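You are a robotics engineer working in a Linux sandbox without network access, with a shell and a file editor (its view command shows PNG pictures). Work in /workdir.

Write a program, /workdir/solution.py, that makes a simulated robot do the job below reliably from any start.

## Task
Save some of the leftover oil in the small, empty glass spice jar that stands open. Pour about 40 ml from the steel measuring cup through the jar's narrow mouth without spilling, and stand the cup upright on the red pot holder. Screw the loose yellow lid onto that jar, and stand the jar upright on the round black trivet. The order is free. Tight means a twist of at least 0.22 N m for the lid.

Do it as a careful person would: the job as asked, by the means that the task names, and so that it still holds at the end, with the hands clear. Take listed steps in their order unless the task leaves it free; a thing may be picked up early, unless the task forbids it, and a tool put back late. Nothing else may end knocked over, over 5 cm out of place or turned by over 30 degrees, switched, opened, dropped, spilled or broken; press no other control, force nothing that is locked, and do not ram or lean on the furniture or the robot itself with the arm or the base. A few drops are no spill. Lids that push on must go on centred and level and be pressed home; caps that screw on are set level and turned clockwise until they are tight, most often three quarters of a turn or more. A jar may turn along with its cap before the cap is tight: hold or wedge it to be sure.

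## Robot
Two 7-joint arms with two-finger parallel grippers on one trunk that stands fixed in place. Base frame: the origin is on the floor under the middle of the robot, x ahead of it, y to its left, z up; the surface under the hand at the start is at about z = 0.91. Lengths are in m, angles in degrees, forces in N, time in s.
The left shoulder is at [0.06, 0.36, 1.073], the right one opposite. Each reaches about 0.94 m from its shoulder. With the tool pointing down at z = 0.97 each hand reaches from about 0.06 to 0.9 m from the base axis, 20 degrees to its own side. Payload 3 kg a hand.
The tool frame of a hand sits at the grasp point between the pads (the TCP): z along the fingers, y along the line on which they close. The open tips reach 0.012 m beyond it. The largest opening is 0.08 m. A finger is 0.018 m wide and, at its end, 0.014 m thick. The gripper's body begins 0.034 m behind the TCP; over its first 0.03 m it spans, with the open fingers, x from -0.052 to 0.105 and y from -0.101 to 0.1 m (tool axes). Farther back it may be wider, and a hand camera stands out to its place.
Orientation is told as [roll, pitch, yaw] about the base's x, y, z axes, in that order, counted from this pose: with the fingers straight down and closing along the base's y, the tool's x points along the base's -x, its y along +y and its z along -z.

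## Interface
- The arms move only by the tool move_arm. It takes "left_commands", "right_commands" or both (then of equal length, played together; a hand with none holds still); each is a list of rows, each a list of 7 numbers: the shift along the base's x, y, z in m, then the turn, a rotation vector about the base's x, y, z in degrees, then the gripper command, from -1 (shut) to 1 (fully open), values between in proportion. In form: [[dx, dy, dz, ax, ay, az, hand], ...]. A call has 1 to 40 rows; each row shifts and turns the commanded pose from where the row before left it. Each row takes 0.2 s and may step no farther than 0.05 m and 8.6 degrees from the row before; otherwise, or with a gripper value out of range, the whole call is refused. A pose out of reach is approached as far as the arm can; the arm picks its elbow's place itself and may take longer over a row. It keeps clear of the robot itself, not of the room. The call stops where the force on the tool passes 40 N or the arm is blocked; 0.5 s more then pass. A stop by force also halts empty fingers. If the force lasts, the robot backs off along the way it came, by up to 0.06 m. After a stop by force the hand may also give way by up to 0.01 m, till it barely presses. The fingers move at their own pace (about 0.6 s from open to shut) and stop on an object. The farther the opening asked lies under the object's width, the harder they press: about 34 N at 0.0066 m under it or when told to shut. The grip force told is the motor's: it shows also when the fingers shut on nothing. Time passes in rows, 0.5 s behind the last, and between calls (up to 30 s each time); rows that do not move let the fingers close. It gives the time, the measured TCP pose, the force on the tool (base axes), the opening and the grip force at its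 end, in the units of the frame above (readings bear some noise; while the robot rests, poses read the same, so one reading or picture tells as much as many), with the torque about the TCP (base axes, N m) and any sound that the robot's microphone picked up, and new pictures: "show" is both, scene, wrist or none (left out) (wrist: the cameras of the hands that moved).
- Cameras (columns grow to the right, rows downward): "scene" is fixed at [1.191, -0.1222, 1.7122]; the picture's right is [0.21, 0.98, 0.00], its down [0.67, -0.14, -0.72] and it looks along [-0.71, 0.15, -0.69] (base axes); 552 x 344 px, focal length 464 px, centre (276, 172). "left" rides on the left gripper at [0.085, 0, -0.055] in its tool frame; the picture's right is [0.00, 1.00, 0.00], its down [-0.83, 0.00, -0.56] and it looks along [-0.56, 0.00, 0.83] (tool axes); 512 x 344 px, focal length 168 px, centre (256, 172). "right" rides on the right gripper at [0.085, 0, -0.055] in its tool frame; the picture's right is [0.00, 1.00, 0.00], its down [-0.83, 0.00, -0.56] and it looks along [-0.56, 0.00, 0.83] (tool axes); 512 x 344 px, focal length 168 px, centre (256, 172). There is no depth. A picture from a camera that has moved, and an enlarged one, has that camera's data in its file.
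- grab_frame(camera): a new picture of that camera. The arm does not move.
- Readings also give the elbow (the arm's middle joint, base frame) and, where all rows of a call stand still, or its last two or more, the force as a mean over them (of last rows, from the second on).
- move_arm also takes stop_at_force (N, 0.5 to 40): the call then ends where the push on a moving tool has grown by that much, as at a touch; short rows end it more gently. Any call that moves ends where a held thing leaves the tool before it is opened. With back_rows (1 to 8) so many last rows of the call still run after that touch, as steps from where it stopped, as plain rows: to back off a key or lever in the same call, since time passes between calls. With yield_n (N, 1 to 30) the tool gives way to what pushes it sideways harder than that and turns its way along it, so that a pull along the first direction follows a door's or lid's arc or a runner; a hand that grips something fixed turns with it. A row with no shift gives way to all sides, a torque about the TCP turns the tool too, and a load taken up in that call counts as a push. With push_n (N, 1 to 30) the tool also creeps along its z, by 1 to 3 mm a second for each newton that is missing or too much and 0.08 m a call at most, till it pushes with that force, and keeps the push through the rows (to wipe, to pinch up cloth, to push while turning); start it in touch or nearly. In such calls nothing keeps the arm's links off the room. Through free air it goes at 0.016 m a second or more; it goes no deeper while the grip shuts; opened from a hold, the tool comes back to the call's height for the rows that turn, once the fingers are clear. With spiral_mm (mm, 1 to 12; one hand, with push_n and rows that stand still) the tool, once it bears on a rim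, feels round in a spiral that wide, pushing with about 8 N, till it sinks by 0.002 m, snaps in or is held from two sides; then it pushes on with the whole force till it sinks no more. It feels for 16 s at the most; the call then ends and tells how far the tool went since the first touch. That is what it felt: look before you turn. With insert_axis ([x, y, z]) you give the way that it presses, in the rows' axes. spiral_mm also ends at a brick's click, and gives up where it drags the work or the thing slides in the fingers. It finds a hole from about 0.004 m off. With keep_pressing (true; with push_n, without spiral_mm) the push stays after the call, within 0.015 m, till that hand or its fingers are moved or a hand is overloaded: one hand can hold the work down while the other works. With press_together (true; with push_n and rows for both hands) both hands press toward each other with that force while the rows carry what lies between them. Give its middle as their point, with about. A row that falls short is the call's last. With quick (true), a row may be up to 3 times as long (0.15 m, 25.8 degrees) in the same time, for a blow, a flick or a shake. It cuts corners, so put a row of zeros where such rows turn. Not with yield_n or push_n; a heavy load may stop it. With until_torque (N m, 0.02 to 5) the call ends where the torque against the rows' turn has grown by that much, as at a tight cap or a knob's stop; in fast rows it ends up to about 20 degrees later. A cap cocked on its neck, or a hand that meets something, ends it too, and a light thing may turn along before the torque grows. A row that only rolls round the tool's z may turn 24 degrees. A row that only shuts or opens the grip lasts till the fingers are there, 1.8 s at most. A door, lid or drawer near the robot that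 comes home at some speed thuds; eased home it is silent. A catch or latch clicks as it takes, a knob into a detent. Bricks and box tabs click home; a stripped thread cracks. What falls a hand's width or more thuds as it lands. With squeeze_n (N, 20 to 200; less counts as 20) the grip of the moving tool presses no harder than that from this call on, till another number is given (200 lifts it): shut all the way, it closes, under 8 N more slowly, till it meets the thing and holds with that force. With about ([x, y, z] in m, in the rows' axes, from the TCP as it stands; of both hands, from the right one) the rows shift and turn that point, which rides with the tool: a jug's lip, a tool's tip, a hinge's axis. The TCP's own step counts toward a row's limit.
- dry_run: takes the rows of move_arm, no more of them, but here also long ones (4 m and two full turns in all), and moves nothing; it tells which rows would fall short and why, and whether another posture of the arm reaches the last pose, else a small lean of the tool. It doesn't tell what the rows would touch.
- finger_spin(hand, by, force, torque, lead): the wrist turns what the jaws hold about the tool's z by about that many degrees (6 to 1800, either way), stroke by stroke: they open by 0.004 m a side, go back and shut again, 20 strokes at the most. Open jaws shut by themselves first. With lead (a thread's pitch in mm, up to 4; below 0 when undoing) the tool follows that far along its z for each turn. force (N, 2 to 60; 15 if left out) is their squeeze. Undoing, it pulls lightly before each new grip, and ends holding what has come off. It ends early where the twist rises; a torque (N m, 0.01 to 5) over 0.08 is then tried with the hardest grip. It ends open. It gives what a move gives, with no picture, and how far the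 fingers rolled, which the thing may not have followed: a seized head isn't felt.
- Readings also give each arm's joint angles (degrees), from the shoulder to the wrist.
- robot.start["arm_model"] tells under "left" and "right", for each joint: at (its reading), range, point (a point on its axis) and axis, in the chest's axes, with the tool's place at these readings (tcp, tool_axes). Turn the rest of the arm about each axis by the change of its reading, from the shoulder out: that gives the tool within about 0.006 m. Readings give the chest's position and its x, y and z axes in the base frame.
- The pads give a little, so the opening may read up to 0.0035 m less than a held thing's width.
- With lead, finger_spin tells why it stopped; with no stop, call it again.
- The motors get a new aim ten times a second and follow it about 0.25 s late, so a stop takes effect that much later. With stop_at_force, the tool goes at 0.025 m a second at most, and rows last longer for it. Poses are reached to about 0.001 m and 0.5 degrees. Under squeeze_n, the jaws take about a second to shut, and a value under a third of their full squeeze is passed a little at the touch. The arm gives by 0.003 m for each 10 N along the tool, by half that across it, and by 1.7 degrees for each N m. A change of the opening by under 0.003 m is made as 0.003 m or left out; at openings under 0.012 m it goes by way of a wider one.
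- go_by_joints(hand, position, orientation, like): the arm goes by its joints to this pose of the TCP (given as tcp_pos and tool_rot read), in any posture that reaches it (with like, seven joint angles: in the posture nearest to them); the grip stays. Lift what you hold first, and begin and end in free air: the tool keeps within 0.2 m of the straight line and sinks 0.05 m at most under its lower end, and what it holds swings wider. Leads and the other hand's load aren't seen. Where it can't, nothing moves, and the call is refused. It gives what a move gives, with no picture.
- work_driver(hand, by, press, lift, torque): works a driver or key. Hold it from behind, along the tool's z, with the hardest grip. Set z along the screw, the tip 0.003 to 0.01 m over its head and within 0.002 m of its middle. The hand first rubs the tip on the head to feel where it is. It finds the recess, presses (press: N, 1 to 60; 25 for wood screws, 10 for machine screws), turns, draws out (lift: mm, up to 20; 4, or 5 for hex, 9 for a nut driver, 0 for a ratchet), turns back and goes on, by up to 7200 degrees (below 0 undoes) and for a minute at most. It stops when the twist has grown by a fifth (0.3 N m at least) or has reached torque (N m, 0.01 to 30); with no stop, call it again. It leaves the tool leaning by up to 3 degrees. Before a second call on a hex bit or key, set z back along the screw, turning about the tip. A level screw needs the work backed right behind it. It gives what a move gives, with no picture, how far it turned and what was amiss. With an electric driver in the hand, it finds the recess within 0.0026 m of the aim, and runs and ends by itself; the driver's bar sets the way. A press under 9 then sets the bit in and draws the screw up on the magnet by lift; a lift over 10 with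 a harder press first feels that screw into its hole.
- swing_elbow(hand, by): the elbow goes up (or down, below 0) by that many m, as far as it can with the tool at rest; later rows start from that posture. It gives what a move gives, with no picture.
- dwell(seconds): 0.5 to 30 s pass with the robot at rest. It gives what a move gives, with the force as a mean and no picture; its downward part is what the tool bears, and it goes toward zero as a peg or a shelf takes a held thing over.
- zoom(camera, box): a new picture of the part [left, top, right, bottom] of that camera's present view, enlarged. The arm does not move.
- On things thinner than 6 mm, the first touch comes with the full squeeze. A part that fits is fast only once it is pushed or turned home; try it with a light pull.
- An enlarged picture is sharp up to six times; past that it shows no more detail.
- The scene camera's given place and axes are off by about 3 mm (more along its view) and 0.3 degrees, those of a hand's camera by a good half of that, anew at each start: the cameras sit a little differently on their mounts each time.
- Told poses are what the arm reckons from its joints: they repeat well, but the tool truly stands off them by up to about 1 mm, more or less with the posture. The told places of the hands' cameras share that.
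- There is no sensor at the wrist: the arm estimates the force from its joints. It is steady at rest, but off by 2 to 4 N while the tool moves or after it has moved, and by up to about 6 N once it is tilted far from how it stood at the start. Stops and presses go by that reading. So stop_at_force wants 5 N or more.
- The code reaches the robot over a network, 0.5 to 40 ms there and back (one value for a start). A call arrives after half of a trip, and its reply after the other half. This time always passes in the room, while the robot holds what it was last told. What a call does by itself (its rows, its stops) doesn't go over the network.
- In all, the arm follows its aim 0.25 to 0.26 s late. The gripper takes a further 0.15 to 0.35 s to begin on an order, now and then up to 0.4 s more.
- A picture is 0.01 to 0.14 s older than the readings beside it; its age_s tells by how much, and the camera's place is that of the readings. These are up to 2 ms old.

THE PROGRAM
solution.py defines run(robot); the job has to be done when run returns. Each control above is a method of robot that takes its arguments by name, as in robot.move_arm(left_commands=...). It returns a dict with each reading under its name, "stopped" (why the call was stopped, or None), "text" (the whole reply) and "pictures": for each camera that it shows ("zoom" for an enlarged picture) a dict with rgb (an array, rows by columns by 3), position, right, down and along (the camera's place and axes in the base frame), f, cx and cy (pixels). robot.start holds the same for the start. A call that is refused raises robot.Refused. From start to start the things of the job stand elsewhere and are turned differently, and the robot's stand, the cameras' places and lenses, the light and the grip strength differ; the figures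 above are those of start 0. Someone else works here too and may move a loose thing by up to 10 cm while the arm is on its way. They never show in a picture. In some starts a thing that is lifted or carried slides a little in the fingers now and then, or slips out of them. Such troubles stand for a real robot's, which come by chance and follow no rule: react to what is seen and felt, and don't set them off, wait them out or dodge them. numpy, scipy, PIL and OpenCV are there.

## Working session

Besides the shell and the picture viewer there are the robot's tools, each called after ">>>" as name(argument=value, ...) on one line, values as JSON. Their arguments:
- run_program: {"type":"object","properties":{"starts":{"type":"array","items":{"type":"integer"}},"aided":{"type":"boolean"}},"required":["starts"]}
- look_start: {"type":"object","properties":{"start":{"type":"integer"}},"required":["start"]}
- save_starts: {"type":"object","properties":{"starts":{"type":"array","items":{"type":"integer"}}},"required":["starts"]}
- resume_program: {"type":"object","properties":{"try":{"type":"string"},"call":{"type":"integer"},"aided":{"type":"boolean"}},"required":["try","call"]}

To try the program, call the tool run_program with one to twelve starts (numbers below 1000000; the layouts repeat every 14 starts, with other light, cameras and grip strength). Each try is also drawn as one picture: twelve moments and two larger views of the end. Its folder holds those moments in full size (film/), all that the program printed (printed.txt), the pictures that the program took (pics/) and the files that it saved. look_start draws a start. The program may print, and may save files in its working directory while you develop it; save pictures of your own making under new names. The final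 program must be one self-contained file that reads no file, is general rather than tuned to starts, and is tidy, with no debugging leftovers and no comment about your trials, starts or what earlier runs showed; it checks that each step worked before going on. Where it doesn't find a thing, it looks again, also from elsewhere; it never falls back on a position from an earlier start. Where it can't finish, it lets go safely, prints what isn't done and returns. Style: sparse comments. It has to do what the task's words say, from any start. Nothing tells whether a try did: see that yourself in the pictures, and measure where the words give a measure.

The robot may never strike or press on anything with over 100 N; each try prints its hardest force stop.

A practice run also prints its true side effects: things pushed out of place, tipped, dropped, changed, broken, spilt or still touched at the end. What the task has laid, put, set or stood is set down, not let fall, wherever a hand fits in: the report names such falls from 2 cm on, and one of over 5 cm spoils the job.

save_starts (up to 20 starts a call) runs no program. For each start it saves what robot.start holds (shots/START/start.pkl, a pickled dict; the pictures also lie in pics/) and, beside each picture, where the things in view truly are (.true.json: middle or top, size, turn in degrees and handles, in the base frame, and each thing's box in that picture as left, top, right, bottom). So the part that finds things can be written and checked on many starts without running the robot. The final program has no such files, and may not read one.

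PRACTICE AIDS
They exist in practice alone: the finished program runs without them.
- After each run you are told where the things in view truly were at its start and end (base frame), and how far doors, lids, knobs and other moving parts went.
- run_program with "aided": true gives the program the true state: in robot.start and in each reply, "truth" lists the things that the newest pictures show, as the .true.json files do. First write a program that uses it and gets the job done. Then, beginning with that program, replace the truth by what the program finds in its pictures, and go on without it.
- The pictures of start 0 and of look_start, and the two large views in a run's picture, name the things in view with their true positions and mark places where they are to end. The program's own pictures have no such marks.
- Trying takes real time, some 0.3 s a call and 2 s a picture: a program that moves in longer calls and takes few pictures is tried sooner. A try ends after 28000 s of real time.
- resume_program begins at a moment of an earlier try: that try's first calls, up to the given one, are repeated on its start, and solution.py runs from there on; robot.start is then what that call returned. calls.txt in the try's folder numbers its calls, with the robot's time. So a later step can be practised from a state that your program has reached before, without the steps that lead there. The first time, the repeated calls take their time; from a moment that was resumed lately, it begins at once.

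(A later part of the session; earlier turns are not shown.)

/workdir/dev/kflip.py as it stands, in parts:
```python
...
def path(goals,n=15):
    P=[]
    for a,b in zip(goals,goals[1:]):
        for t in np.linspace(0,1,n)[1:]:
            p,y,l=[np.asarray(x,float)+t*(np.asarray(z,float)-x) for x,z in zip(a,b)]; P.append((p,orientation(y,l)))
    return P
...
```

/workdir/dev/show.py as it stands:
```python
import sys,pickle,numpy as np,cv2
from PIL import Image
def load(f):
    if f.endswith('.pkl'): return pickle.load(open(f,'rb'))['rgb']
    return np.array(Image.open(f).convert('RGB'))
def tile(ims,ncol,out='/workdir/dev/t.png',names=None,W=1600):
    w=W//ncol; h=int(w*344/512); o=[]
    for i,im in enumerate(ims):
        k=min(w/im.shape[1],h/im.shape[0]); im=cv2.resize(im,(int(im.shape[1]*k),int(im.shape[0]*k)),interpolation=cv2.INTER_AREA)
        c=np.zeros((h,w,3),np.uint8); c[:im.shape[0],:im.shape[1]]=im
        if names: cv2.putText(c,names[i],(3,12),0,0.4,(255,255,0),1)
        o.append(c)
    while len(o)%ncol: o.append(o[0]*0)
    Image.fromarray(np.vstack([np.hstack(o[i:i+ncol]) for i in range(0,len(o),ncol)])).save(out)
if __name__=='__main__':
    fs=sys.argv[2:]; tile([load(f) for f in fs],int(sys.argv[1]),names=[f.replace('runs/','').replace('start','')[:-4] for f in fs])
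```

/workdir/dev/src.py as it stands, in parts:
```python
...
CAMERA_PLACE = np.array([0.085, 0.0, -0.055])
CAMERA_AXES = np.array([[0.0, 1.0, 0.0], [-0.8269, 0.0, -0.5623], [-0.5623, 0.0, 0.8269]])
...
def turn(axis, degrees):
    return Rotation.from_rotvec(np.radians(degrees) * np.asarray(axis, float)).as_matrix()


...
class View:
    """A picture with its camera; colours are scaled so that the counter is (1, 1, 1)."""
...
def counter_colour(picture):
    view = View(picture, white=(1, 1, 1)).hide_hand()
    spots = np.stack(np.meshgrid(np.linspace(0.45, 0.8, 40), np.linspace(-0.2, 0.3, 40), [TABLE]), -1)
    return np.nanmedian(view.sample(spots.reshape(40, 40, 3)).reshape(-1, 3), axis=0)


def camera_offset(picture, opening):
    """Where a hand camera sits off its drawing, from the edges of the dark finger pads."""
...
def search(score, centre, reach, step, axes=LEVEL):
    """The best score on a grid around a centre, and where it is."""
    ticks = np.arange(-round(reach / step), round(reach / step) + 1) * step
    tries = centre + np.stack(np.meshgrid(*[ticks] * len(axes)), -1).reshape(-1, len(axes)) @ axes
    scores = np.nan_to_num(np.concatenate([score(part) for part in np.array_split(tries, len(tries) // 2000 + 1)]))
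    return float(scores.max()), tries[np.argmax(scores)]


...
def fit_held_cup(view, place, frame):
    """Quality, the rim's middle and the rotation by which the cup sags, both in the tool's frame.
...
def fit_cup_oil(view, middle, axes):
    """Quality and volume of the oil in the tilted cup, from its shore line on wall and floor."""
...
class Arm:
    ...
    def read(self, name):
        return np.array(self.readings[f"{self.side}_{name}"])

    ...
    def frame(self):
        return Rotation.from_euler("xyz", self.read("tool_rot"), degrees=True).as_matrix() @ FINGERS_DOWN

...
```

>>> run_program(starts=[750001,750002,750003,750004,750005,750006,750007,750008,750009,750010,750011,750012])

```text
start 750001: the program ran to its end; ended at 463 s after 243 calls; force stops 0; side effects: none; picture: runs/066_start750001/film.png
truly, at the start (base frame, m): measuring cup middle [0.551, -0.08, 0.936], turned -68.0 degrees; paprika jar middle [0.699, -0.009, 0.96], turned -30.0 degrees; pot holder middle [0.63, -0.29, 0.916], turned 90.0 degrees; trivet top [0.798, 0.217, 0.928], turned 83.0 degrees; lid middle [0.57, 0.12, 0.919], turned 90.0 degrees; lid middle [0.59, -0.43, 1.004], turned 90.0 degrees; oregano jar middle [0.59, -0.43, 0.96], turned 90.0 degrees
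truly, at the end (base frame, m): measuring cup middle [0.645, -0.261, 0.947], turned 75.0 degrees; paprika jar middle [0.776, 0.22, 0.978], turned 169.0 degrees; pot holder middle [0.63, -0.29, 0.916], turned 90.0 degrees; trivet top [0.798, 0.217, 0.928], turned 83.0 degrees; pepper mill middle [0.53, -0.65, 1.0], turned 90.0 degrees; lid middle [0.59, -0.43, 1.004], turned 90.0 degrees; salt shaker middle [0.58, -0.57, 0.954], turned 90.0 degrees; oregano jar middle [0.59, -0.43, 0.96], turned 90.0 degrees
truly, parts that move: heat dial turns from 0 (shut) to 180 (open) degrees: 0 at the start, 0 to 0 on the way, 0 at the end; kitchen timer's dial turns from 0 (shut) to 355 (open) degrees: 0 at the start, 0 to 0 on the way, 0 at the end
The jar holds about 40 ml.
The lid is turned on with about 0.60 N m.
Done.

start 750002: the program ran to its end; ended at 444 s after 249 calls; force stops 0; side effects: none; picture: runs/066_start750002/film.png
truly, at the start (base frame, m): measuring cup middle [0.487, -0.132, 0.936], turned 3.0 degrees; paprika jar middle [0.564, 0.04, 0.96], turned -96.0 degrees; pot holder middle [0.58, -0.29, 0.916], turned 90.0 degrees; trivet top [0.623, 0.274, 0.928], turned 152.0 degrees; lid middle [0.54, -0.43, 1.004], turned 90.0 degrees; lid middle [0.52, 0.12, 0.919], turned 90.0 degrees; trivet middle [0.623, 0.274, 0.919], turned 152.0 degrees; oregano jar middle [0.54, -0.43, 0.96], turned 90.0 degrees
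truly, at the end (base frame, m): measuring cup middle [0.598, -0.257, 0.947], turned 75.0 degrees; paprika jar middle [0.624, 0.275, 0.978], turned 92.0 degrees; pot holder middle [0.58, -0.29, 0.916], turned 90.0 degrees; trivet top [0.623, 0.274, 0.928], turned 152.0 degrees; lid middle [0.54, -0.43, 1.004], turned 90.0 degrees; pepper mill middle [0.48, -0.65, 1.0], turned 90.0 degrees; salt shaker middle [0.53, -0.57, 0.954], turned 90.0 degrees; oregano jar middle [0.54, -0.43, 0.96], turned 90.0 degrees; hot sauce bottle middle [0.5, -0.75, 1.001], turned 90.0 degrees
truly, parts that move: heat dial turns from 0 (shut) to 180 (open) degrees: 0 at the start, 0 to 0 on the way, 0 at the end; kitchen timer's dial turns from 0 (shut) to 355 (open) degrees: 0 at the start, 0 to 0 on the way, 0 at the end
The jar holds about 41 ml.
The lid is turned on with about 0.83 N m.
Done.

start 750003: the program ran to its end; ended at 488 s after 277 calls; force stops 0; side effects: none; picture: runs/066_start750003/film.png
truly, at the start (base frame, m): measuring cup middle [0.441, -0.02, 0.936], turned -75.0 degrees; paprika jar middle [0.553, 0.009, 0.96], turned 10.0 degrees; pot holder middle [0.58, -0.24, 0.916], turned 90.0 degrees; trivet top [0.715, 0.293, 0.928], turned 10.0 degrees; lid middle [0.52, 0.17, 0.919], turned 90.0 degrees; trivet middle [0.715, 0.293, 0.919], turned 10.0 degrees; lid middle [0.54, -0.38, 1.004], turned 90.0 degrees; oregano jar middle [0.54, -0.38, 0.96], turned 90.0 degrees
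truly, at the end (base frame, m): measuring cup middle [0.598, -0.212, 0.947], turned 75.0 degrees; paprika jar middle [0.714, 0.292, 0.978], turned -150.0 degrees; pot holder middle [0.58, -0.24, 0.916], turned 90.0 degrees; trivet top [0.715, 0.293, 0.928], turned 10.0 degrees; pepper mill middle [0.48, -0.6, 1.0], turned 90.0 degrees; lid middle [0.54, -0.38, 1.004], turned 90.0 degrees; hot sauce bottle middle [0.5, -0.7, 1.001], turned 90.0 degrees; salt shaker middle [0.53, -0.52, 0.954], turned 90.0 degrees; oregano jar middle [0.54, -0.38, 0.96], turned 90.0 degrees
truly, parts that move: heat dial turns from 0 (shut) to 180 (open) degrees: 0 at the start, 0 to 0 on the way, 0 at the end; kitchen timer's dial turns from 0 (shut) to 355 (open) degrees: 0 at the start, 0 to 0 on the way, 0 at the end
The jar holds about 39 ml.
The lid is turned on with about 0.65 N m.
Done.

start 750004: the program ran to its end; ended at 507 s after 286 calls; force stops 0; side effects: none; picture: runs/066_start750004/film.png
truly, at the start (base frame, m): measuring cup middle [0.583, -0.082, 0.936], turned -122.0 degrees; paprika jar middle [0.758, -0.015, 0.96], turned -18.0 degrees; pot holder middle [0.63, -0.29, 0.916], turned 90.0 degrees; trivet top [0.77, 0.26, 0.928], turned 64.0 degrees; lid middle [0.59, -0.43, 1.004], turned 90.0 degrees; lid middle [0.57, 0.12, 0.919], turned 90.0 degrees; oregano jar middle [0.59, -0.43, 0.96], turned 90.0 degrees; trivet middle [0.77, 0.26, 0.919], turned 64.0 degrees; salt shaker middle [0.58, -0.57, 0.954], turned 90.0 degrees
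truly, at the end (base frame, m): measuring cup middle [0.645, -0.262, 0.947], turned 75.0 degrees; paprika jar middle [0.767, 0.263, 0.978], turned -174.0 degrees; pot holder middle [0.63, -0.29, 0.916], turned 90.0 degrees; trivet top [0.77, 0.26, 0.928], turned 64.0 degrees; pepper mill middle [0.53, -0.65, 1.0], turned 90.0 degrees; lid middle [0.59, -0.43, 1.004], turned 90.0 degrees; salt shaker middle [0.58, -0.57, 0.954], turned 90.0 degrees; oregano jar middle [0.59, -0.43, 0.96], turned 90.0 degrees
truly, parts that move: heat dial turns from 0 (shut) to 180 (open) degrees: 0 at the start, 0 to 0 on the way, 0 at the end; kitchen timer's dial turns from 0 (shut) to 355 (open) degrees: 0 at the start, 0 to 0 on the way, 0 at the end
The jar holds about 41 ml.
The lid is turned on with about 0.76 N m.
Done.

start 750005: the program ran to its end; ended at 642 s after 402 calls; force stops 0; side effects: none; picture: runs/066_start750005/film.png
truly, at the start (base frame, m): measuring cup middle [0.659, -0.057, 0.936], turned 105.0 degrees; paprika jar middle [0.768, 0.04, 0.96], turned -100.0 degrees; pot holder middle [0.63, -0.29, 0.916], turned 90.0 degrees; trivet top [0.747, 0.253, 0.928], turned 71.0 degrees; lid middle [0.57, 0.12, 0.919], turned 90.0 degrees; lid middle [0.59, -0.43, 1.004], turned 90.0 degrees; oregano jar middle [0.59, -0.43, 0.96], turned 90.0 degrees; trivet middle [0.747, 0.253, 0.919], turned 71.0 degrees
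truly, at the end (base frame, m): measuring cup middle [0.647, -0.259, 0.947], turned 71.0 degrees; paprika jar middle [0.748, 0.252, 0.978], turned 76.0 degrees; pot holder middle [0.63, -0.29, 0.916], turned 90.0 degrees; pepper mill middle [0.53, -0.65, 1.0], turned 90.0 degrees; lid middle [0.59, -0.43, 1.004], turned 90.0 degrees; salt shaker middle [0.58, -0.57, 0.954], turned 90.0 degrees; oregano jar middle [0.59, -0.43, 0.96], turned 90.0 degrees; hot sauce bottle middle [0.55, -0.75, 1.001], turned 90.0 degrees
truly, parts that move: heat dial turns from 0 (shut) to 180 (open) degrees: 0 at the start, 0 to 0 on the way, 0 at the end; kitchen timer's dial turns from 0 (shut) to 355 (open) degrees: 0 at the start, 0 to 0 on the way, 0 at the end
Trouble: the jar stands badly for the work.
Trouble: the jar stands badly for the work.
The jar holds about 44 ml.
The lid is turned on with about 0.91 N m.
Done.

start 750006: the program ran to its end; ended at 503 s after 288 calls; force stops 0; side effects: none; picture: runs/066_start750006/film.png
truly, at the start (base frame, m): measuring cup middle [0.74, -0.129, 0.936], turned -126.0 degrees; paprika jar middle [0.787, 0.09, 0.96], turned 97.0 degrees; pot holder middle [0.63, -0.34, 0.916], turned 90.0 degrees; trivet top [0.669, 0.244, 0.928], turned -8.0 degrees; trivet middle [0.669, 0.244, 0.919], turned -8.0 degrees; lid middle [0.57, 0.07, 0.919], turned 90.0 degrees
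truly, at the end (base frame, m): measuring cup middle [0.643, -0.308, 0.947], turned 75.0 degrees; paprika jar middle [0.673, 0.247, 0.978], turned -78.0 degrees; pot holder middle [0.63, -0.34, 0.916], turned 90.0 degrees; trivet top [0.669, 0.244, 0.928], turned -8.0 degrees; lid middle [0.59, -0.48, 1.004], turned 90.0 degrees; pepper mill middle [0.53, -0.7, 1.0], turned 90.0 degrees; oregano jar middle [0.59, -0.48, 0.96], turned 90.0 degrees; salt shaker middle [0.58, -0.62, 0.954], turned 90.0 degrees
truly, parts that move: heat dial turns from 0 (shut) to 180 (open) degrees: 0 at the start, 0 to 0 on the way, 0 at the end; kitchen timer's dial turns from 0 (shut) to 355 (open) degrees: 0 at the start, 0 to 0 on the way, 0 at the end
The jar holds about 39 ml.
The lid is turned on with about 0.85 N m.
Done.

start 750007: the program ran to its end; ended at 507 s after 273 calls; force stops 0; side effects: none; picture: runs/066_start750007/film.png
truly, at the start (base frame, m): measuring cup middle [0.485, -0.022, 0.936], turned -90.0 degrees; paprika jar middle [0.629, 0.002, 0.96], turned 162.0 degrees; pot holder middle [0.63, -0.29, 0.916], turned 90.0 degrees; trivet top [0.786, 0.239, 0.928], turned -107.0 degrees; lid middle [0.59, -0.43, 1.004], turned 90.0 degrees; oregano jar middle [0.59, -0.43, 0.96], turned 90.0 degrees
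truly, at the end (base frame, m): measuring cup middle [0.643, -0.262, 0.947], turned 75.0 degrees; paprika jar middle [0.779, 0.239, 0.978], turned 6.0 degrees; pot holder middle [0.63, -0.29, 0.916], turned 90.0 degrees; trivet top [0.786, 0.239, 0.928], turned -107.0 degrees; lid middle [0.55, -0.75, 1.087], turned 90.0 degrees; pepper mill middle [0.53, -0.65, 1.0], turned 90.0 degrees; lid middle [0.59, -0.43, 1.004], turned 90.0 degrees; salt shaker middle [0.58, -0.57, 0.954], turned 90.0 degrees; oregano jar middle [0.59, -0.43, 0.96], turned 90.0 degrees
truly, parts that move: heat dial turns from 0 (shut) to 180 (open) degrees: 0 at the start, 0 to 0 on the way, 0 at the end; kitchen timer's dial turns from 0 (shut) to 355 (open) degrees: 0 at the start, 0 to 0 on the way, 0 at the end
Trouble: stopped in row 5 (right hand): the held thing left the tool.
The jar holds about 41 ml.
The lid is turned on with about 0.49 N m.
Done.

start 750008: the program ran to its end; ended at 478 s after 246 calls; force stops 0; side effects: none; picture: runs/066_start750008/film.png
truly, at the start (base frame, m): measuring cup middle [0.466, -0.008, 0.936], turned -79.0 degrees; paprika jar middle [0.683, 0.045, 0.96], turned 35.0 degrees; pot holder middle [0.484, -0.272, 0.916], turned -13.0 degrees; trivet top [0.718, 0.281, 0.928], turned 23.0 degrees; lid middle [0.54, -0.43, 1.004], turned 90.0 degrees; lid middle [0.52, 0.12, 0.919], turned 90.0 degrees; trivet middle [0.718, 0.281, 0.919], turned 23.0 degrees; oregano jar middle [0.54, -0.43, 0.96], turned 90.0 degrees
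truly, at the end (base frame, m): measuring cup middle [0.486, -0.255, 0.947], turned 75.0 degrees; paprika jar middle [0.72, 0.28, 0.978], turned -133.0 degrees; pot holder middle [0.484, -0.272, 0.916], turned -13.0 degrees; trivet top [0.718, 0.281, 0.928], turned 23.0 degrees; lid middle [0.54, -0.43, 1.004], turned 90.0 degrees; pepper mill middle [0.48, -0.65, 1.0], turned 90.0 degrees; salt shaker middle [0.53, -0.57, 0.954], turned 90.0 degrees; oregano jar middle [0.54, -0.43, 0.96], turned 90.0 degrees; hot sauce bottle middle [0.5, -0.75, 1.001], turned 90.0 degrees
truly, parts that move: heat dial turns from 0 (shut) to 180 (open) degrees: 0 at the start, 0 to 0 on the way, 0 at the end; kitchen timer's dial turns from 0 (shut) to 355 (open) degrees: 0 at the start, 0 to 0 on the way, 0 at the end
The jar holds about 41 ml.
The lid is turned on with about 0.66 N m.
Done.

start 750009: the program ran to its end; ended at 519 s after 298 calls; force stops 0; side effects: none; picture: runs/066_start750009/film.png
truly, at the start (base frame, m): measuring cup middle [0.679, -0.052, 0.936], turned 1.0 degrees; paprika jar middle [0.525, 0.224, 0.96], turned -126.0 degrees; pot holder middle [0.58, -0.29, 0.916], turned 90.0 degrees; trivet top [0.754, 0.271, 0.928], turned 148.0 degrees
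truly, at the end (base frame, m): measuring cup middle [0.596, -0.266, 0.947], turned 75.0 degrees; paprika jar middle [0.757, 0.266, 0.978], turned 48.0 degrees; pot holder middle [0.58, -0.29, 0.916], turned 90.0 degrees; trivet top [0.754, 0.271, 0.928], turned 148.0 degrees; lid middle [0.5, -0.75, 1.087], turned 90.0 degrees; lid middle [0.54, -0.43, 1.004], turned 90.0 degrees; pepper mill middle [0.48, -0.65, 1.0], turned 90.0 degrees; salt shaker middle [0.53, -0.57, 0.954], turned 90.0 degrees; oregano jar middle [0.54, -0.43, 0.96], turned 90.0 degrees; hot sauce bottle middle [0.5, -0.75, 1.001], turned 90.0 degrees
truly, parts that move: heat dial turns from 0 (shut) to 180 (open) degrees: 0 at the start, 0 to 0 on the way, 0 at the end; kitchen timer's dial turns from 0 (shut) to 355 (open) degrees: 0 at the start, 0 to 0 on the way, 0 at the end
The jar holds about 40 ml.
The lid is turned on with about 0.53 N m.
Done.

start 750010: the program ran to its end; ended at 447 s after 247 calls; force stops 0; side effects: none; picture: runs/066_start750010/film.png
truly, at the start (base frame, m): measuring cup middle [0.684, -0.072, 0.936], turned -105.0 degrees; paprika jar middle [0.439, -0.032, 0.96], turned 164.0 degrees; pot holder middle [0.58, -0.34, 0.916], turned 90.0 degrees; trivet top [0.703, 0.206, 0.928], turned -98.0 degrees; lid middle [0.54, -0.48, 1.004], turned 90.0 degrees; lid middle [0.52, 0.07, 0.919], turned 90.0 degrees; oregano jar middle [0.54, -0.48, 0.96], turned 90.0 degrees; trivet middle [0.703, 0.206, 0.919], turned -98.0 degrees
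truly, at the end (base frame, m): measuring cup middle [0.595, -0.313, 0.947], turned 75.0 degrees; paprika jar middle [0.706, 0.207, 0.978], turned 4.0 degrees; pot holder middle [0.58, -0.34, 0.916], turned 90.0 degrees; trivet top [0.703, 0.206, 0.928], turned -98.0 degrees; lid middle [0.54, -0.48, 1.004], turned 90.0 degrees; pepper mill middle [0.48, -0.7, 1.0], turned 90.0 degrees; oregano jar middle [0.54, -0.48, 0.96], turned 90.0 degrees; salt shaker middle [0.53, -0.62, 0.954], turned 90.0 degrees
truly, parts that move: heat dial turns from 0 (shut) to 180 (open) degrees: 0 at the start, 0 to 0 on the way, 0 at the end; kitchen timer's dial turns from 0 (shut) to 355 (open) degrees: 0 at the start, 0 to 0 on the way, 0 at the end
The jar holds about 40 ml.
The lid is turned on with about 0.66 N m.
Done.

start 750011: the program ran to its end; ended at 526 s after 317 calls; force stops 0; side effects: none; picture: runs/066_start750011/film.png
truly, at the start (base frame, m): measuring cup middle [0.406, 0.008, 0.936], turned 162.0 degrees; paprika jar middle [0.386, 0.151, 0.96], turned 133.0 degrees; pot holder middle [0.484, -0.213, 0.916], turned -17.0 degrees; trivet top [0.629, 0.232, 0.928], turned -59.0 degrees; trivet middle [0.629, 0.232, 0.919], turned -59.0 degrees
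truly, at the end (base frame, m): measuring cup middle [0.484, -0.196, 0.947], turned 75.0 degrees; paprika jar middle [0.632, 0.232, 0.978], turned -38.0 degrees; pot holder middle [0.484, -0.213, 0.916], turned -17.0 degrees; trivet top [0.629, 0.232, 0.928], turned -59.0 degrees; lid middle [0.49, -0.43, 1.004], turned 90.0 degrees; pepper mill middle [0.43, -0.65, 1.0], turned 90.0 degrees; salt shaker middle [0.48, -0.57, 0.954], turned 90.0 degrees; oregano jar middle [0.49, -0.43, 0.96], turned 90.0 degrees; hot sauce bottle middle [0.45, -0.75, 1.001], turned 90.0 degrees
truly, parts that move: heat dial turns from 0 (shut) to 180 (open) degrees: 0 at the start, 0 to 0 on the way, 0 at the end; kitchen timer's dial turns from 0 (shut) to 355 (open) degrees: 0 at the start, 0 to 0 on the way, 0 at the end
The jar holds about 40 ml.
The lid is turned on with about 0.48 N m.
Done.

start 750012: the program ran to its end; ended at 433 s after 243 calls; force stops 0; side effects: none; picture: runs/066_start750012/film.png
truly, at the start (base frame, m): measuring cup middle [0.442, 0.011, 0.936], turned 46.0 degrees; paprika jar middle [0.57, 0.062, 0.96], turned 164.0 degrees; pot holder middle [0.53, -0.24, 0.916], turned 90.0 degrees; trivet top [0.563, 0.347, 0.928], turned -110.0 degrees; lid middle [0.47, 0.17, 0.919], turned 90.0 degrees; trivet middle [0.563, 0.347, 0.919], turned -110.0 degrees; lid middle [0.49, -0.38, 1.004], turned 90.0 degrees
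truly, at the end (base frame, m): measuring cup middle [0.547, -0.208, 0.947], turned 75.0 degrees; paprika jar middle [0.565, 0.345, 0.978], turned -4.0 degrees; pot holder middle [0.53, -0.24, 0.916], turned 90.0 degrees; trivet top [0.563, 0.347, 0.928], turned -110.0 degrees; lid middle [0.45, -0.7, 1.087], turned 90.0 degrees; pepper mill middle [0.43, -0.6, 1.0], turned 90.0 degrees; lid middle [0.49, -0.38, 1.004], turned 90.0 degrees; salt shaker middle [0.48, -0.52, 0.954], turned 90.0 degrees; hot sauce bottle middle [0.45, -0.7, 1.001], turned 90.0 degrees; lid middle [0.565, 0.345, 1.022], turned 107.0 degrees; oregano jar middle [0.49, -0.38, 0.96], turned 90.0 degrees
truly, parts that move: heat dial turns from 0 (shut) to 180 (open) degrees: 0 at the start, 0 to 0 on the way, 0 at the end; kitchen timer's dial turns from 0 (shut) to 355 (open) degrees: 0 at the start, 0 to 0 on the way, 0 at the end
The jar holds about 40 ml.
The lid is turned on with about 0.59 N m.
Done.
```

```bash
cd /workdir && ls runs/066_start750005/pics | grep -v json | tr '\n' ' ' | cut -c1-1800; echo; sed -n 28,50p runs/066_start750005/calls.txt | tr '\n' ';'; cat dev/meas.py | head -40
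```

```text
000_left.png 000_right.png 000_scene.png 004_left.png 006_right.png 014_zoom.png 017_zoom.png 019_left.png 023_zoom.png 026_zoom.png 032_left.png 037_left.png 041_zoom.png 050_zoom.png 058_zoom.png 061_zoom.png 065_zoom.png 071_zoom.png 082_zoom.png 093_zoom.png 101_zoom.png 110_zoom.png 113_zoom.png 117_zoom.png 123_zoom.png 126_zoom.png 134_zoom.png 144_zoom.png 152_zoom.png 160_zoom.png 164_zoom.png 167_zoom.png 173_zoom.png 176_zoom.png 179_zoom.png 182_zoom.png 186_zoom.png 195_zoom.png 204_zoom.png 208_zoom.png 212_right.png 217_right.png 222_right.png 225_right.png 228_right.png 232_right.png 235_right.png 238_right.png 242_right.png 245_right.png 249_right.png 252_right.png 256_right.png 259_right.png 263_right.png 266_right.png 270_right.png 273_right.png 277_right.png 280_right.png 284_right.png 287_right.png 291_right.png 294_right.png 304_left.png 307_right.png 310_right.png 321_zoom.png 325_zoom.png 333_right.png 336_zoom.png 343_zoom.png 346_zoom.png 351_zoom.png 355_zoom.png 363_zoom.png 365_zoom.png 380_zoom.png 418_left.png 422_left.png 424_zoom.png 431_left.png 434_zoom.png 442_right.png 445_zoom.png 

28 28.6 s grab_frame;29 30.4 s go_by_joints;30 31.1 s move_arm;31 32.2 s dwell;32 32.2 s grab_frame;33 39.2 s move_arm;34 40.2 s dwell;35 40.2 s zoom;36 41.6 s move_arm;37 44.2 s go_by_joints;38 45.0 s move_arm;39 47.4 s go_by_joints;40 48.4 s move_arm;41 49.4 s dwell;42 49.4 s zoom;43 50.5 s move_arm;44 53.2 s go_by_joints;45 53.9 s move_arm;46 56.7 s go_by_joints;47 57.8 s move_arm;48 58.9 s dwell;49 58.9 s zoom;50 60.6 s move_arm;import pickle,numpy as np,cv2
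from PIL import Image
def project(c,P):
    d=np.asarray(P,float)-c['position']; z=d@c['along']
    return np.stack([c['cx']+c['f']*(d@c['right'])/z,c['cy']+c['f']*(d@c['down'])/z],-1)
def rect(c,O,a,b,ra,rb,px):
    s=np.arange(ra[0],ra[1],px); t=np.arange(rb[1],rb[0],-px)
    P=np.array(O)+s[None,:,None]*np.array(a)+t[:,None,None]*np.array(b)
    uv=(project(c,P)-0.5).astype(np.float32)
    im=cv2.remap(c['rgb'],uv[...,0],uv[...,1],cv2.INTER_CUBIC)
    for v in np.arange(np.ceil(rb[0]*200)/200,rb[1],0.005):
        y=int(round((rb[1]-v)/px)); cv2.line(im,(0,y),(12,y),(255,255,0),1); cv2.putText(im,f'{v*1000:.0f}',(14,y+4),0,0.35,(255,255,0),1)
    for v in np.arange(np.ceil(ra[0]*200)/200,ra[1],0.005):
        x=int(round((v-ra[0])/px)); cv2.line(im,(x,0),(x,12),(255,255,0),1); 
        if round(v*1000)%10==0: cv2.putText(im,f'{v*1000:.0f}',(x-8,24),0,0.35,(255,255,0),1)
    return im
L=lambda n:pickle.load(open(n,'rb'))
if __name__=='__main__':
    d='runs/007_start4/'
    c=L(d+'jarside.pkl'); J=np.array([0.57,0.062,0.91]); u=J-c['position']; u[2]=0; u/=np.linalg.norm(u); a=np.cross(u,[0,0,1])
    A=rect(c,J,a,[0,0,1],(-0.032,0.032),(-0.008,0.108),0.000145)
    c=L(d+'cupside.pkl'); C=np.array([0.4118,-0.0203,0.91]); u=C-c['position']; u[2]=0; u/=np.linalg.norm(u); a=np.cross(u,[0,0,1])
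    B=rect(c,C,a,[0,0,1],(-0.05,0.05),(-0.006,0.060),0.000165)
    hd=np.array([np.cos(np.radians(46)),np.sin(np.radians(46)),0])
    B2=rect(c,C,hd,[0,0,1],(0.03,0.13),(-0.002,0.064),0.000165)
    c=L(d+'jar2.pkl'); T=rect(c,J+[0,0,0.1],[1,0,0],[0,1,0],(-0.024,0.024),(-0.024,0.024),0.00012)
    c=L(d+'cup1.pkl'); T2=rect(c,C+[0,0,0.052],[1,0,0],[0,1,0],(-0.044,0.044),(-0.044,0.044),0.00022)
    o=np.zeros((802,1460,3),np.uint8)
    for im,(y,x) in ((A,(0,0)),(B,(0,445)),(B2,(401,445)),(T,(0,1055)),(T2,(401,1055))): o[y:y+im.shape[0],x:x+im.shape[1]]=im
    Image.fromarray(o).save('dev/t.png')
```

View /workdir/runs/066_start750005/film.png

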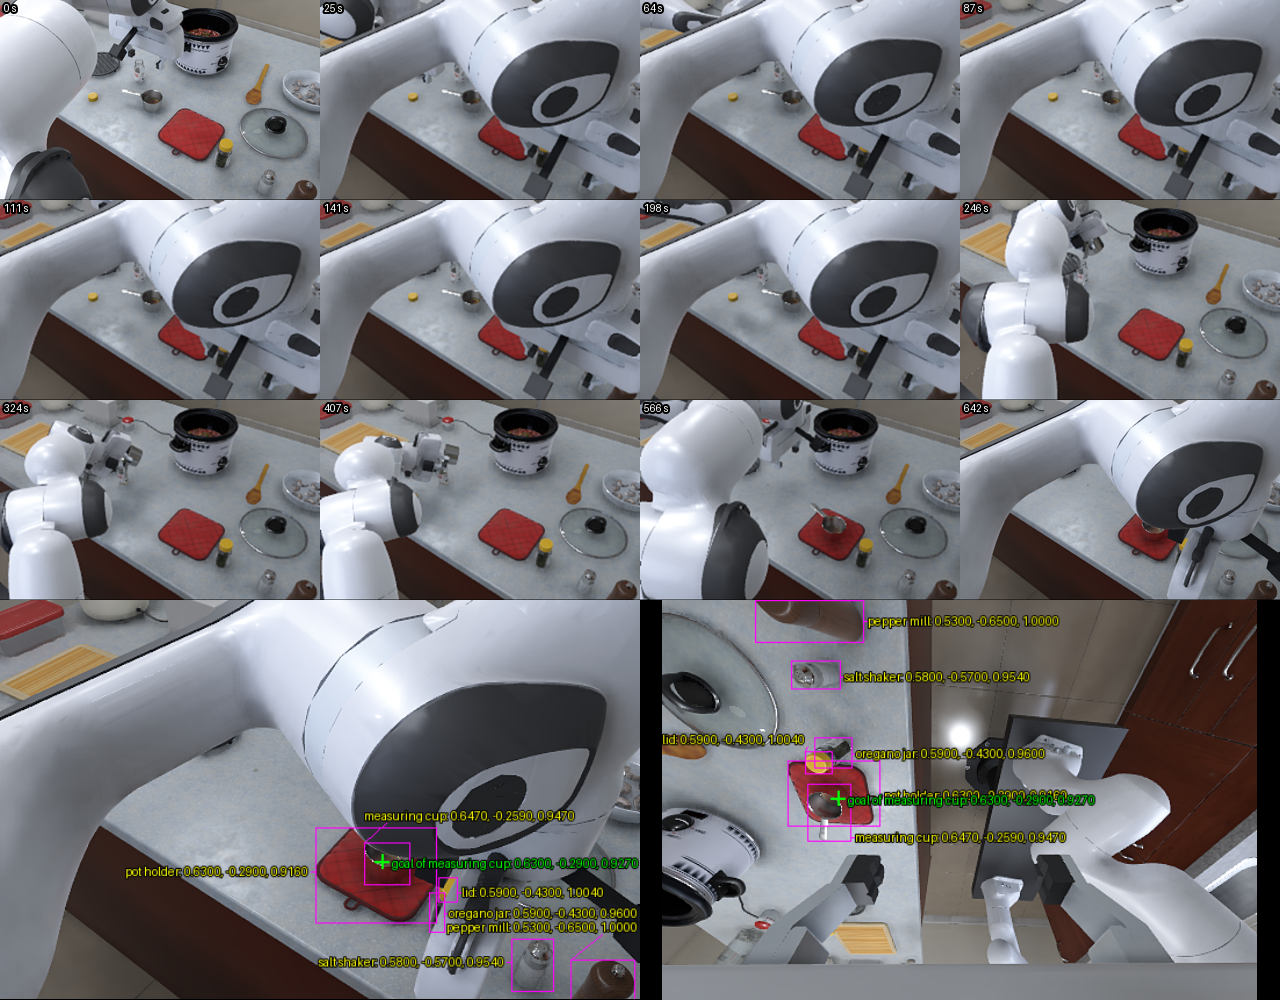

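```bash
cd /workdir && P=runs/066_start750005/pics; python dev/show.py 4 $P/{065,071,082,117,123,126,134,173,186,287,294,325}_*.png; sed -n '56,63p;103,113p' runs/066_start750005/calls.txt | tr '\n' ';'; sed -n 60,89p dev/parts/45_oil.py
```

```text
56 67.5 s move_arm;57 69.0 s move_arm;58 70.5 s move_arm;59 71.5 s dwell;60 71.5 s zoom;61 72.9 s move_arm;62 73.9 s move_arm;63 75.5 s move_arm;103 126.1 s zoom;104 127.3 s move_arm;105 128.4 s dwell;106 128.4 s zoom;107 129.5 s move_arm;108 131.0 s move_arm;109 132.8 s move_arm;110 133.5 s move_arm;111 134.8 s move_arm;112 135.8 s dwell;113 135.8 s zoom;    uphill = up * [1, 1, 0] / slope
    spokes = RING[RING @ uphill < -0.1]
    climbs = up - (spokes @ up)[:, None] * spokes
    chord = np.outer(np.arange(-14, 15) * 0.0025, np.cross(UP, uphill))
    across = np.r_[climbs / np.linalg.norm(climbs, axis=1, keepdims=True), np.tile(uphill, (len(chord), 1))]

    def score(level):
        depths = (level - CUP_MOUTH_R * spokes @ up) / (up[2] + (CUP_FLOOR_R - CUP_MOUTH_R) / CUP_DEPTH * spokes @ up)
        wall = wall_radius(depths)[:, None] * spokes + depths[:, None] * UP
        floor = chord + (level - up[2] * CUP_DEPTH) / slope * uphill
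        inside = np.r_[(depths > 0.001) & (depths < CUP_DEPTH - 0.003),
                       np.linalg.norm(floor, axis=1) < CUP_FLOOR_R - 0.003]
        steps = contrast(view, oily, middle + np.r_[wall, floor + CUP_DEPTH * UP] @ axes.T, 0.0012 * across @ axes.T)
        return -np.nansum(np.tanh(steps[inside] / 0.3)) / (inside.sum() + 15)

    levels = np.arange(up[2] * CUP_DEPTH - slope * CUP_FLOOR_R + 0.008, -0.005, 2e-4)
    scores = np.convolve([score(level) for level in levels], [0.25, 0.5, 0.25], "same")
    return float(scores.max()), oil_below(up, levels[np.argmax(scores)])


def fit_jar_oil(view, foot):
    """Quality and volume of the oil in the jar, from how large its surface looks from above."""
    blue = np.log(view.rgb[..., 2] + 0.05)

    def score(middles):
        return known_mean(np.tanh(contrast(view, blue, middles[:, None] + JAR_BORE_R * RING, 3e-4 * RING).T / 0.5), 0.4)

    fits = [(*search(score, foot + level * UP, 0.002, 2.5e-4), level) for level in np.arange(JAR_FLOOR_Z, 0.054, 5e-4)]
    quality, _, level = max(fits, key=lambda fit: fit[0])
    return quality, 1e6 * np.pi * JAR_BORE_R ** 2 * (level - JAR_FLOOR_Z)
```

View /workdir/dev/t.png

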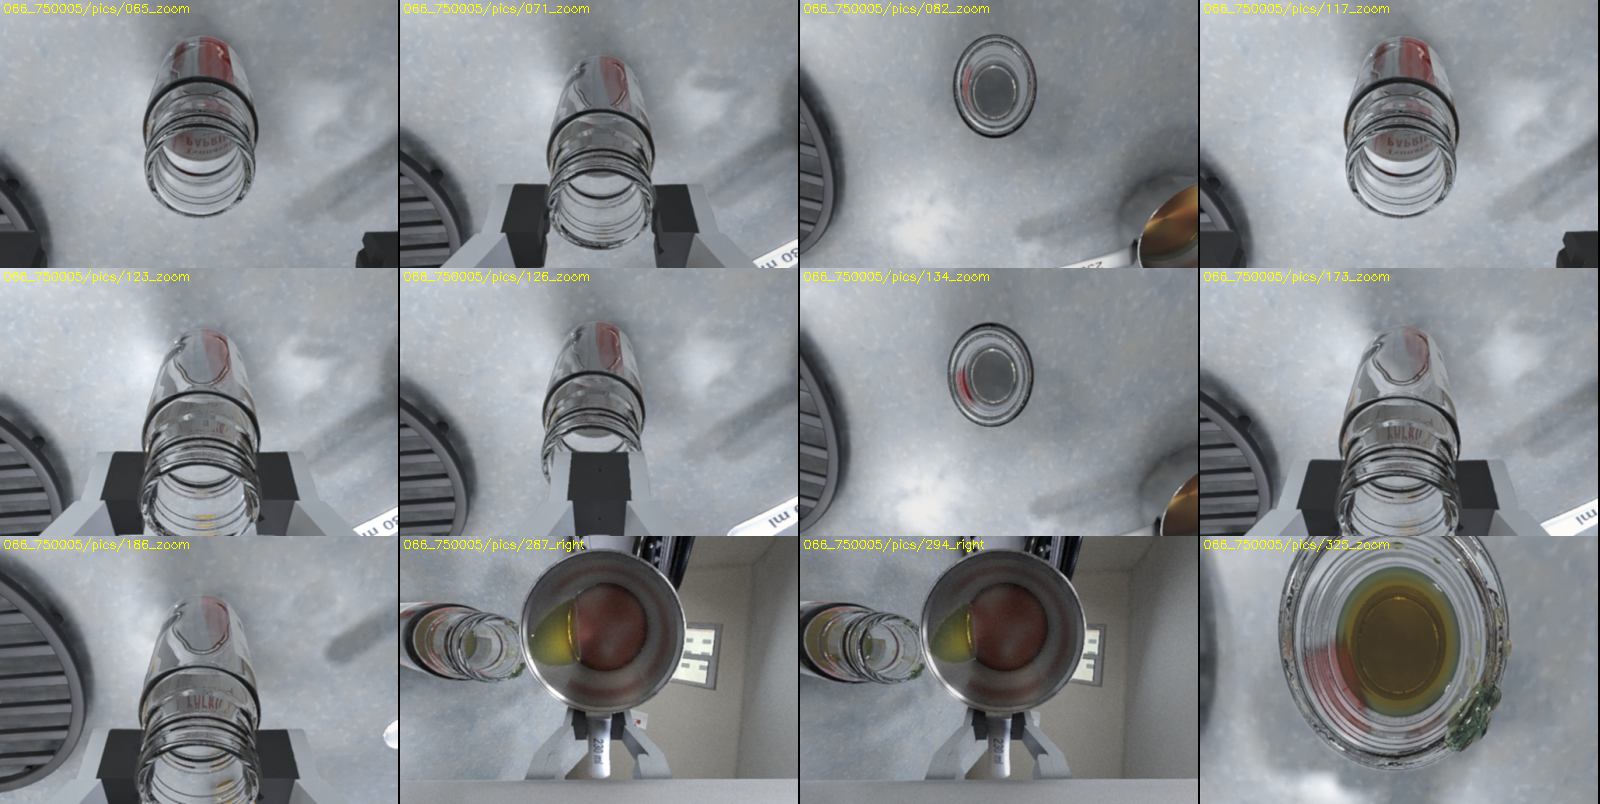

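```bash
cd /workdir && cat runs/066_start750005/pics/294_right.json | head -c 700; echo; cat > dev/tamount.py <<'E'
import sys,json,glob,numpy as np
sys.path.insert(0,'dev')
from src import *
from PIL import Image
def pic(f):
    d=json.load(open(f[:-4]+'.json')); d['rgb']=np.array(Image.open(f).convert('RGB')); return d
for run in sys.argv[1:]:
    fs=sorted(glob.glob(run+'/pics/*_right.png'))
    c=pic(fs[1]); mount=CAMERA_PLACE+camera_offset(c,0.08); white=counter_colour(c); out=[]
    for f in fs[2:]:
        d=pic(f); axes=np.array([d['right'],d['down'],d['along']]); frame=axes.T@CAMERA_AXES
        u,_,vt=np.linalg.svd(frame); frame=u@vt
        tilt=np.degrees(np.arccos(-frame[2,2]))
        if tilt<8 or abs(frame[2,1])<0.15: continue
        place=np.array(d['position'])-frame@CAMERA_PLACE
        v=View(d,place+frame@mount,white)
        q,rim,sag=fit_held_cup(v,place,frame); A=frame@turn(sag,1)
        qo,vol=fit_cup_oil(v,place+frame@rim,A)
        out.append(f'{np.degrees(np.arccos(-A[2,2])):.0f}°:{vol:.1f}({qo:.2f})')
    print(run[5:],' '.join(out))
E
python dev/tamount.py runs/066_start750005 runs/066_start750002 runs/066_start750006; python dev/show.py 6 $(python - <<'E'
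import glob,json
for r in sorted(glob.glob('/workdir/runs/066_*')):
    fs=sorted(glob.glob(r+'/pics/*.png')); last=max(i for i,f in enumerate(fs[:-3]) if f.endswith('_right.png') and fs[i-1].endswith('_right.png') and fs[i-2].endswith('_left.png') and i>20)
    print(fs[last+2].replace('/workdir/',''))
E
)
```

```text
{"position": [0.7107, 0.1385, 1.0762], "right": [0.1813, -0.2596, 0.9485], "down": [-0.9744, -0.1777, 0.1375], "along": [0.1329, -0.9492, -0.2851], "f": 168.0, "cx": 256.0, "cy": 172.0, "age_s": 0.028}
066_start750005 12°:64.0(0.09) 18°:42.9(0.30) 25°:49.6(0.31) 33°:52.1(0.32) 37°:45.6(0.35) 46°:47.8(0.31) 47°:42.0(0.36) 50°:43.5(0.42) 51°:38.8(0.41) 53°:36.0(0.43) 52°:31.4(0.31) 56°:25.1(0.34) 59°:23.7(0.31) 63°:20.6(0.40) 60°:19.6(0.34) 61°:18.2(0.33) 67°:12.9(0.40) 69°:11.6(0.38) 69°:10.7(0.31) 74°:5.8(0.34) 73°:7.3(0.31)
066_start750002 11°:53.4(0.13) 18°:55.7(0.15) 25°:49.4(0.36) 33°:49.6(0.41) 39°:50.6(0.39) 45°:49.5(0.42) 48°:49.2(0.39) 48°:47.7(0.39) 51°:42.3(0.39) 52°:38.4(0.38) 55°:35.2(0.39) 56°:32.4(0.38) 57°:29.3(0.37) 60°:24.4(0.35) 61°:24.1(0.35) 63°:21.9(0.31) 65°:18.9(0.30) 66°:16.1(0.28) 68°:14.6(0.30) 69°:12.1(0.29) 72°:10.8(0.30)
066_start750006 11°:60.7(0.09) 18°:41.7(0.10) 25°:52.0(0.38) 32°:50.9(0.39) 39°:51.2(0.47) 45°:53.3(0.50) 47°:51.6(0.48) 49°:50.8(0.47) 51°:43.7(0.43) 52°:39.1(0.47) 54°:37.0(0.46) 57°:34.0(0.46) 58°:29.1(0.43) 60°:26.9(0.45) 61°:23.9(0.43) 63°:21.6(0.44) 66°:18.1(0.36) 67°:16.4(0.38) 69°:14.3(0.38) 71°:12.2(0.42)
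```

View /workdir/dev/t.png

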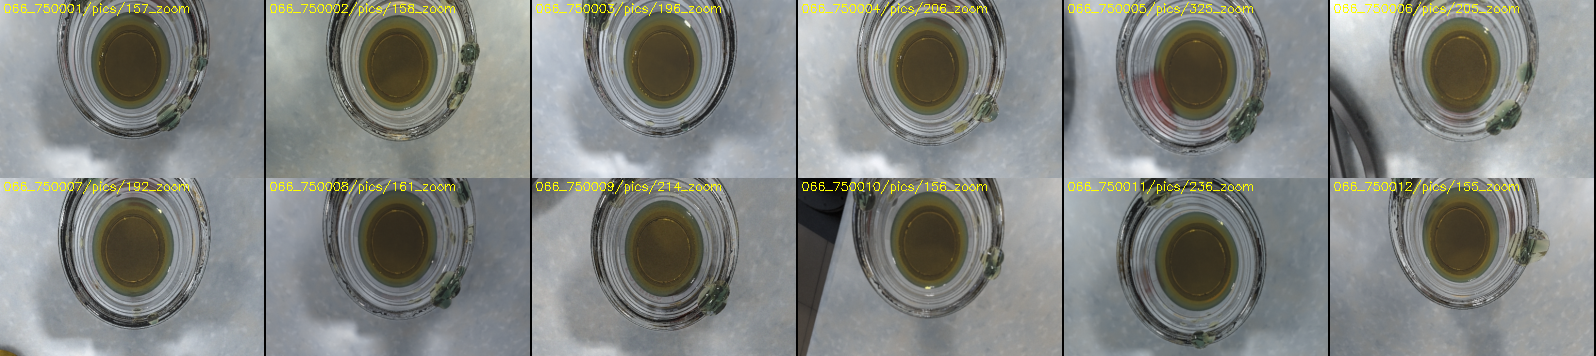

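```bash
cd /workdir && nproc && cat > dev/troll.py <<'E'
import sys,json,glob,re,numpy as np,pickle
sys.path.insert(0,'dev')
from src import *
from PIL import Image
from multiprocessing import Pool
def pic(f):
    d=json.load(open(f[:-4]+'.json')); d['rgb']=np.array(Image.open(f).convert('RGB')); return d
def views(run):
    fs=sorted(glob.glob(run+'/pics/*_right.png'))
    c=pic(fs[1]); mount=CAMERA_PLACE+camera_offset(c,0.08); white=counter_colour(c)
    for f in fs[2:]:
        d=pic(f); axes=np.array([d['right'],d['down'],d['along']]); frame=axes.T@CAMERA_AXES
        u,_,vt=np.linalg.svd(frame); frame=u@vt
        if abs(frame[2,1])<0.45: continue
        place=np.array(d['position'])-frame@CAMERA_PLACE
        yield f,View(d,place+frame@mount,white),place,frame
def one(run):
    cv2.setNumThreads(1); out=[]
    for f,v,place,frame in views(run):
        q,rim,sag=fit_held_cup(v,place,frame); out.append((*sag[:2],rim[1]*1000))
    m=re.search(r'about (\d+) ml',open(run+'/printed.txt').read())
    return run,m and m.group(1),np.array(out)
if __name__=='__main__':
  with Pool(4) as p:
    for run,ml,A in p.imap(one,sys.argv[1:]):
        if len(A): print(run[5:].replace('start',''),ml,'roll',' '.join(f'{x:.0f}' for x in A[:,0]),f'| sd {A[:,0].std():.1f} pitch {A[0,1]:.0f} {A[-1,1]:.0f} y {A[0,2]:.1f} {A[-1,2]:.1f}')
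E
time python dev/troll.py runs/066_* runs/056_* runs/055_*
```

```text
2
066_750001 40 roll -1 -1 -1 -1 -1 -1 -1 -1 -1 -1 -1 -1 -1 -1 -1 -1 -1 | sd 0.3 pitch -1 -3 y -0.0 -0.1
066_750002 41 roll -0 0 -0 -0 -0 -0 -0 -0 -0 -0 -1 -0 -1 -0 -0 -0 -0 -0 | sd 0.2 pitch -2 -3 y -0.0 -0.0
066_750003 39 roll -0 -0 -0 -1 -0 -0 -1 -0 -0 -0 -0 -0 -1 -1 -0 -1 -1 | sd 0.3 pitch 0 -1 y 0.1 -0.2
066_750004 41 roll -0 -1 -1 -0 -1 -0 -1 -1 -0 -0 0 -0 -0 -0 -0 -0 -0 | sd 0.2 pitch -3 -3 y 0.0 -0.1
066_750005 44 roll -1 -2 -2 -1 -4 -4 -4 -1 -1 -1 -5 -2 -2 -3 -4 -2 -4 -2 | sd 1.3 pitch -11 -11 y 1.9 1.6
066_750006 39 roll -0 -0 -0 -0 -0 -1 -1 -0 -1 -1 -0 -0 -1 -1 -1 -1 -1 | sd 0.2 pitch -0 -1 y -0.2 -0.2
066_750007 41 roll -0 0 0 0 1 0 0 0 0 0 0 0 0 0 0 0 0 | sd 0.2 pitch -0 -6 y 0.1 0.1
066_750008 41 roll -0 -0 -0 -0 -0 -0 -1 -0 -0 -0 -0 -0 -0 -0 -0 -0 0 0 | sd 0.2 pitch 1 -0 y -0.1 0.1
066_750009 40 roll -0 -0 -0 -0 -0 -0 -1 -1 -1 -1 0 -0 -0 -0 0 0 0 | sd 0.3 pitch -1 -2 y 0.1 0.1
066_750010 40 roll -0 -1 -1 -1 -1 -1 -1 -1 -1 -1 -1 -1 -1 -1 -1 -1 -1 | sd 0.3 pitch -1 -1 y 0.3 -0.1
066_750011 40 roll -0 0 -1 -1 0 -0 -0 0 0 -0 0 -0 -0 -0 -0 -0 -1 | sd 0.3 pitch -3 -3 y 0.2 0.1
066_750012 40 roll 0 0 -0 0 -0 -0 -1 0 -0 -0 -0 -0 -0 -0 -0 -0 -0 | sd 0.2 pitch -3 -2 y 0.4 -0.0
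056_530012 39 roll -0 -0 -1 -0 -1 -0 -0 -1 -0 -0 -0 -0 -0 -0 -0 -0 0 | sd 0.2 pitch -0 -1 y -0.3 -0.1
056_530013 41 roll -1 -0 -0 -1 -1 -1 -1 -1 0 -0 0 0 0 0 0 0 0 | sd 0.4 pitch -2 -1 y -0.6 0.0
056_530014 41 roll -0 0 0 -0 -0 -0 0 -0 -0 -0 -0 -1 -0 0 0 -0 -1 | sd 0.3 pitch -1 -1 y 0.2 -0.0
056_530015 40 roll -1 -1 -1 -1 -1 -1 -1 -1 -1 -1 -1 -1 -1 -1 -1 -1 -1 | sd 0.2 pitch -2 -3 y 0.1 -0.1
056_530016 40 roll 0 0 0 -1 -0 -0 0 -0 -0 -0 -1 -0 -0 -0 -0 -0 -1 -1 | sd 0.3 pitch -1 -1 y 0.5 -0.4
056_530018 39 roll -1 -2 -2 -2 -2 -2 -2 -2 -2 -2 -2 -2 -2 -2 -1 -1 -1 | sd 0.2 pitch -2 -2 y 0.1 -0.1
056_530019 39 roll -1 -1 -1 -0 -0 -1 -1 -1 -0 -0 -0 -1 -1 -1 -1 -1 -0 | sd 0.3 pitch -0 -1 y -0.0 0.2
056_530020 39 roll -1 -1 -1 -1 -1 -1 -1 -1 -1 -1 -2 -2 -1 -0 -0 -1 -1 | sd 0.4 pitch -10 -11 y 0.0 -0.1
056_530021 40 roll -1 -0 -0 0 -0 -0 -0 -1 -0 -0 -1 -0 -0 -0 -1 -2 -0 -0 | sd 0.4 pitch -1 -0 y -0.4 -0.0
056_530022 39 roll -1 -1 -0 -0 -0 -0 -1 -0 -0 -0 -0 -1 -0 -0 -0 -0 -0 | sd 0.2 pitch -1 -2 y -0.5 -0.1
056_530023 40 roll -1 -1 -1 -1 -1 -1 -1 -1 -1 -1 -1 -1 -0 -1 -1 -1 -1 | sd 0.2 pitch -0 -1 y -0.4 -0.0
055_420000 40 roll -0 -0 -1 -1 -1 -1 -0 -0 -0 -0 -0 -0 -0 -0 0 0 0 0 | sd 0.2 pitch -1 -0 y -0.1 0.2
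055_420001 41 roll -1 -1 -1 -1 -0 -1 -1 -1 -1 -1 -1 -1 -1 -1 -1 -1 -1 | sd 0.2 pitch -1 -2 y -0.1 -0.1
055_420002 40 roll 0 0 -0 -0 0 -0 -0 -0 -0 -0 -0 -0 -0 -0 -0 -0 -0 | sd 0.2 pitch -1 -1 y 0.2 0.1
055_420003 39 roll 0 0 0 0 0 -1 0 0 0 -0 0 0 0 -0 -0 -0 -0 -1 | sd 0.3 pitch -5 -5 y 0.3 -0.3
055_420004 39 roll -0 1 -0 -1 -1 -1 -1 -1 -1 -1 -1 -1 -1 -1 -0 -1 -1 | sd 0.5 pitch -14 -13 y 0.8 -0.0
055_420005 39 roll 0 -1 0 0 -1 -1 -1 -1 -1 -1 -1 -1 -1 -1 -1 -1 -0 | sd 0.4 pitch -1 -7 y 0.3 0.3
055_420006 41 roll -2 -3 -3 -2 -4 -4 -2 -4 -3 -4 -4 -1 -3 -4 -2 -3 -3 -2 | sd 0.9 pitch -5 -13 y 1.2 1.1
055_420007 41 roll -1 -1 -2 -1 -1 -1 -1 -1 -1 -0 -1 -1 -1 -1 -1 -1 -0 | sd 0.3 pitch -1 -4 y -0.0 -0.1
055_420008 41 roll -2 -2 -2 -2 -2 -2 -2 -2 -2 -2 -2 -2 -2 -2 -2 -2 -2 -2 | sd 0.3 pitch -4 -5 y 0.2 0.1
055_420009 40 roll -0 -1 -0 -0 -0 -0 -1 -1 -0 -1 -2 -2 -0 -1 -1 -1 -1 | sd 0.5 pitch 1 -1 y 0.3 0.1
055_420010 39 roll -1 -0 -1 -0 -0 -1 -0 -0 -0 -0 -0 -0 -0 -0 -0 0 0 | sd 0.2 pitch -1 -1 y -0.4 -0.1
055_420011 40 roll 1 -1 -0 -0 -0 -1 -1 -0 -1 -1 -1 -1 -1 -1 -0 -0 -0 | sd 0.5 pitch -4 -5 y 0.5 -0.1
real	8m31.761s
user	12m4.619s
sys	1m55.869s
```

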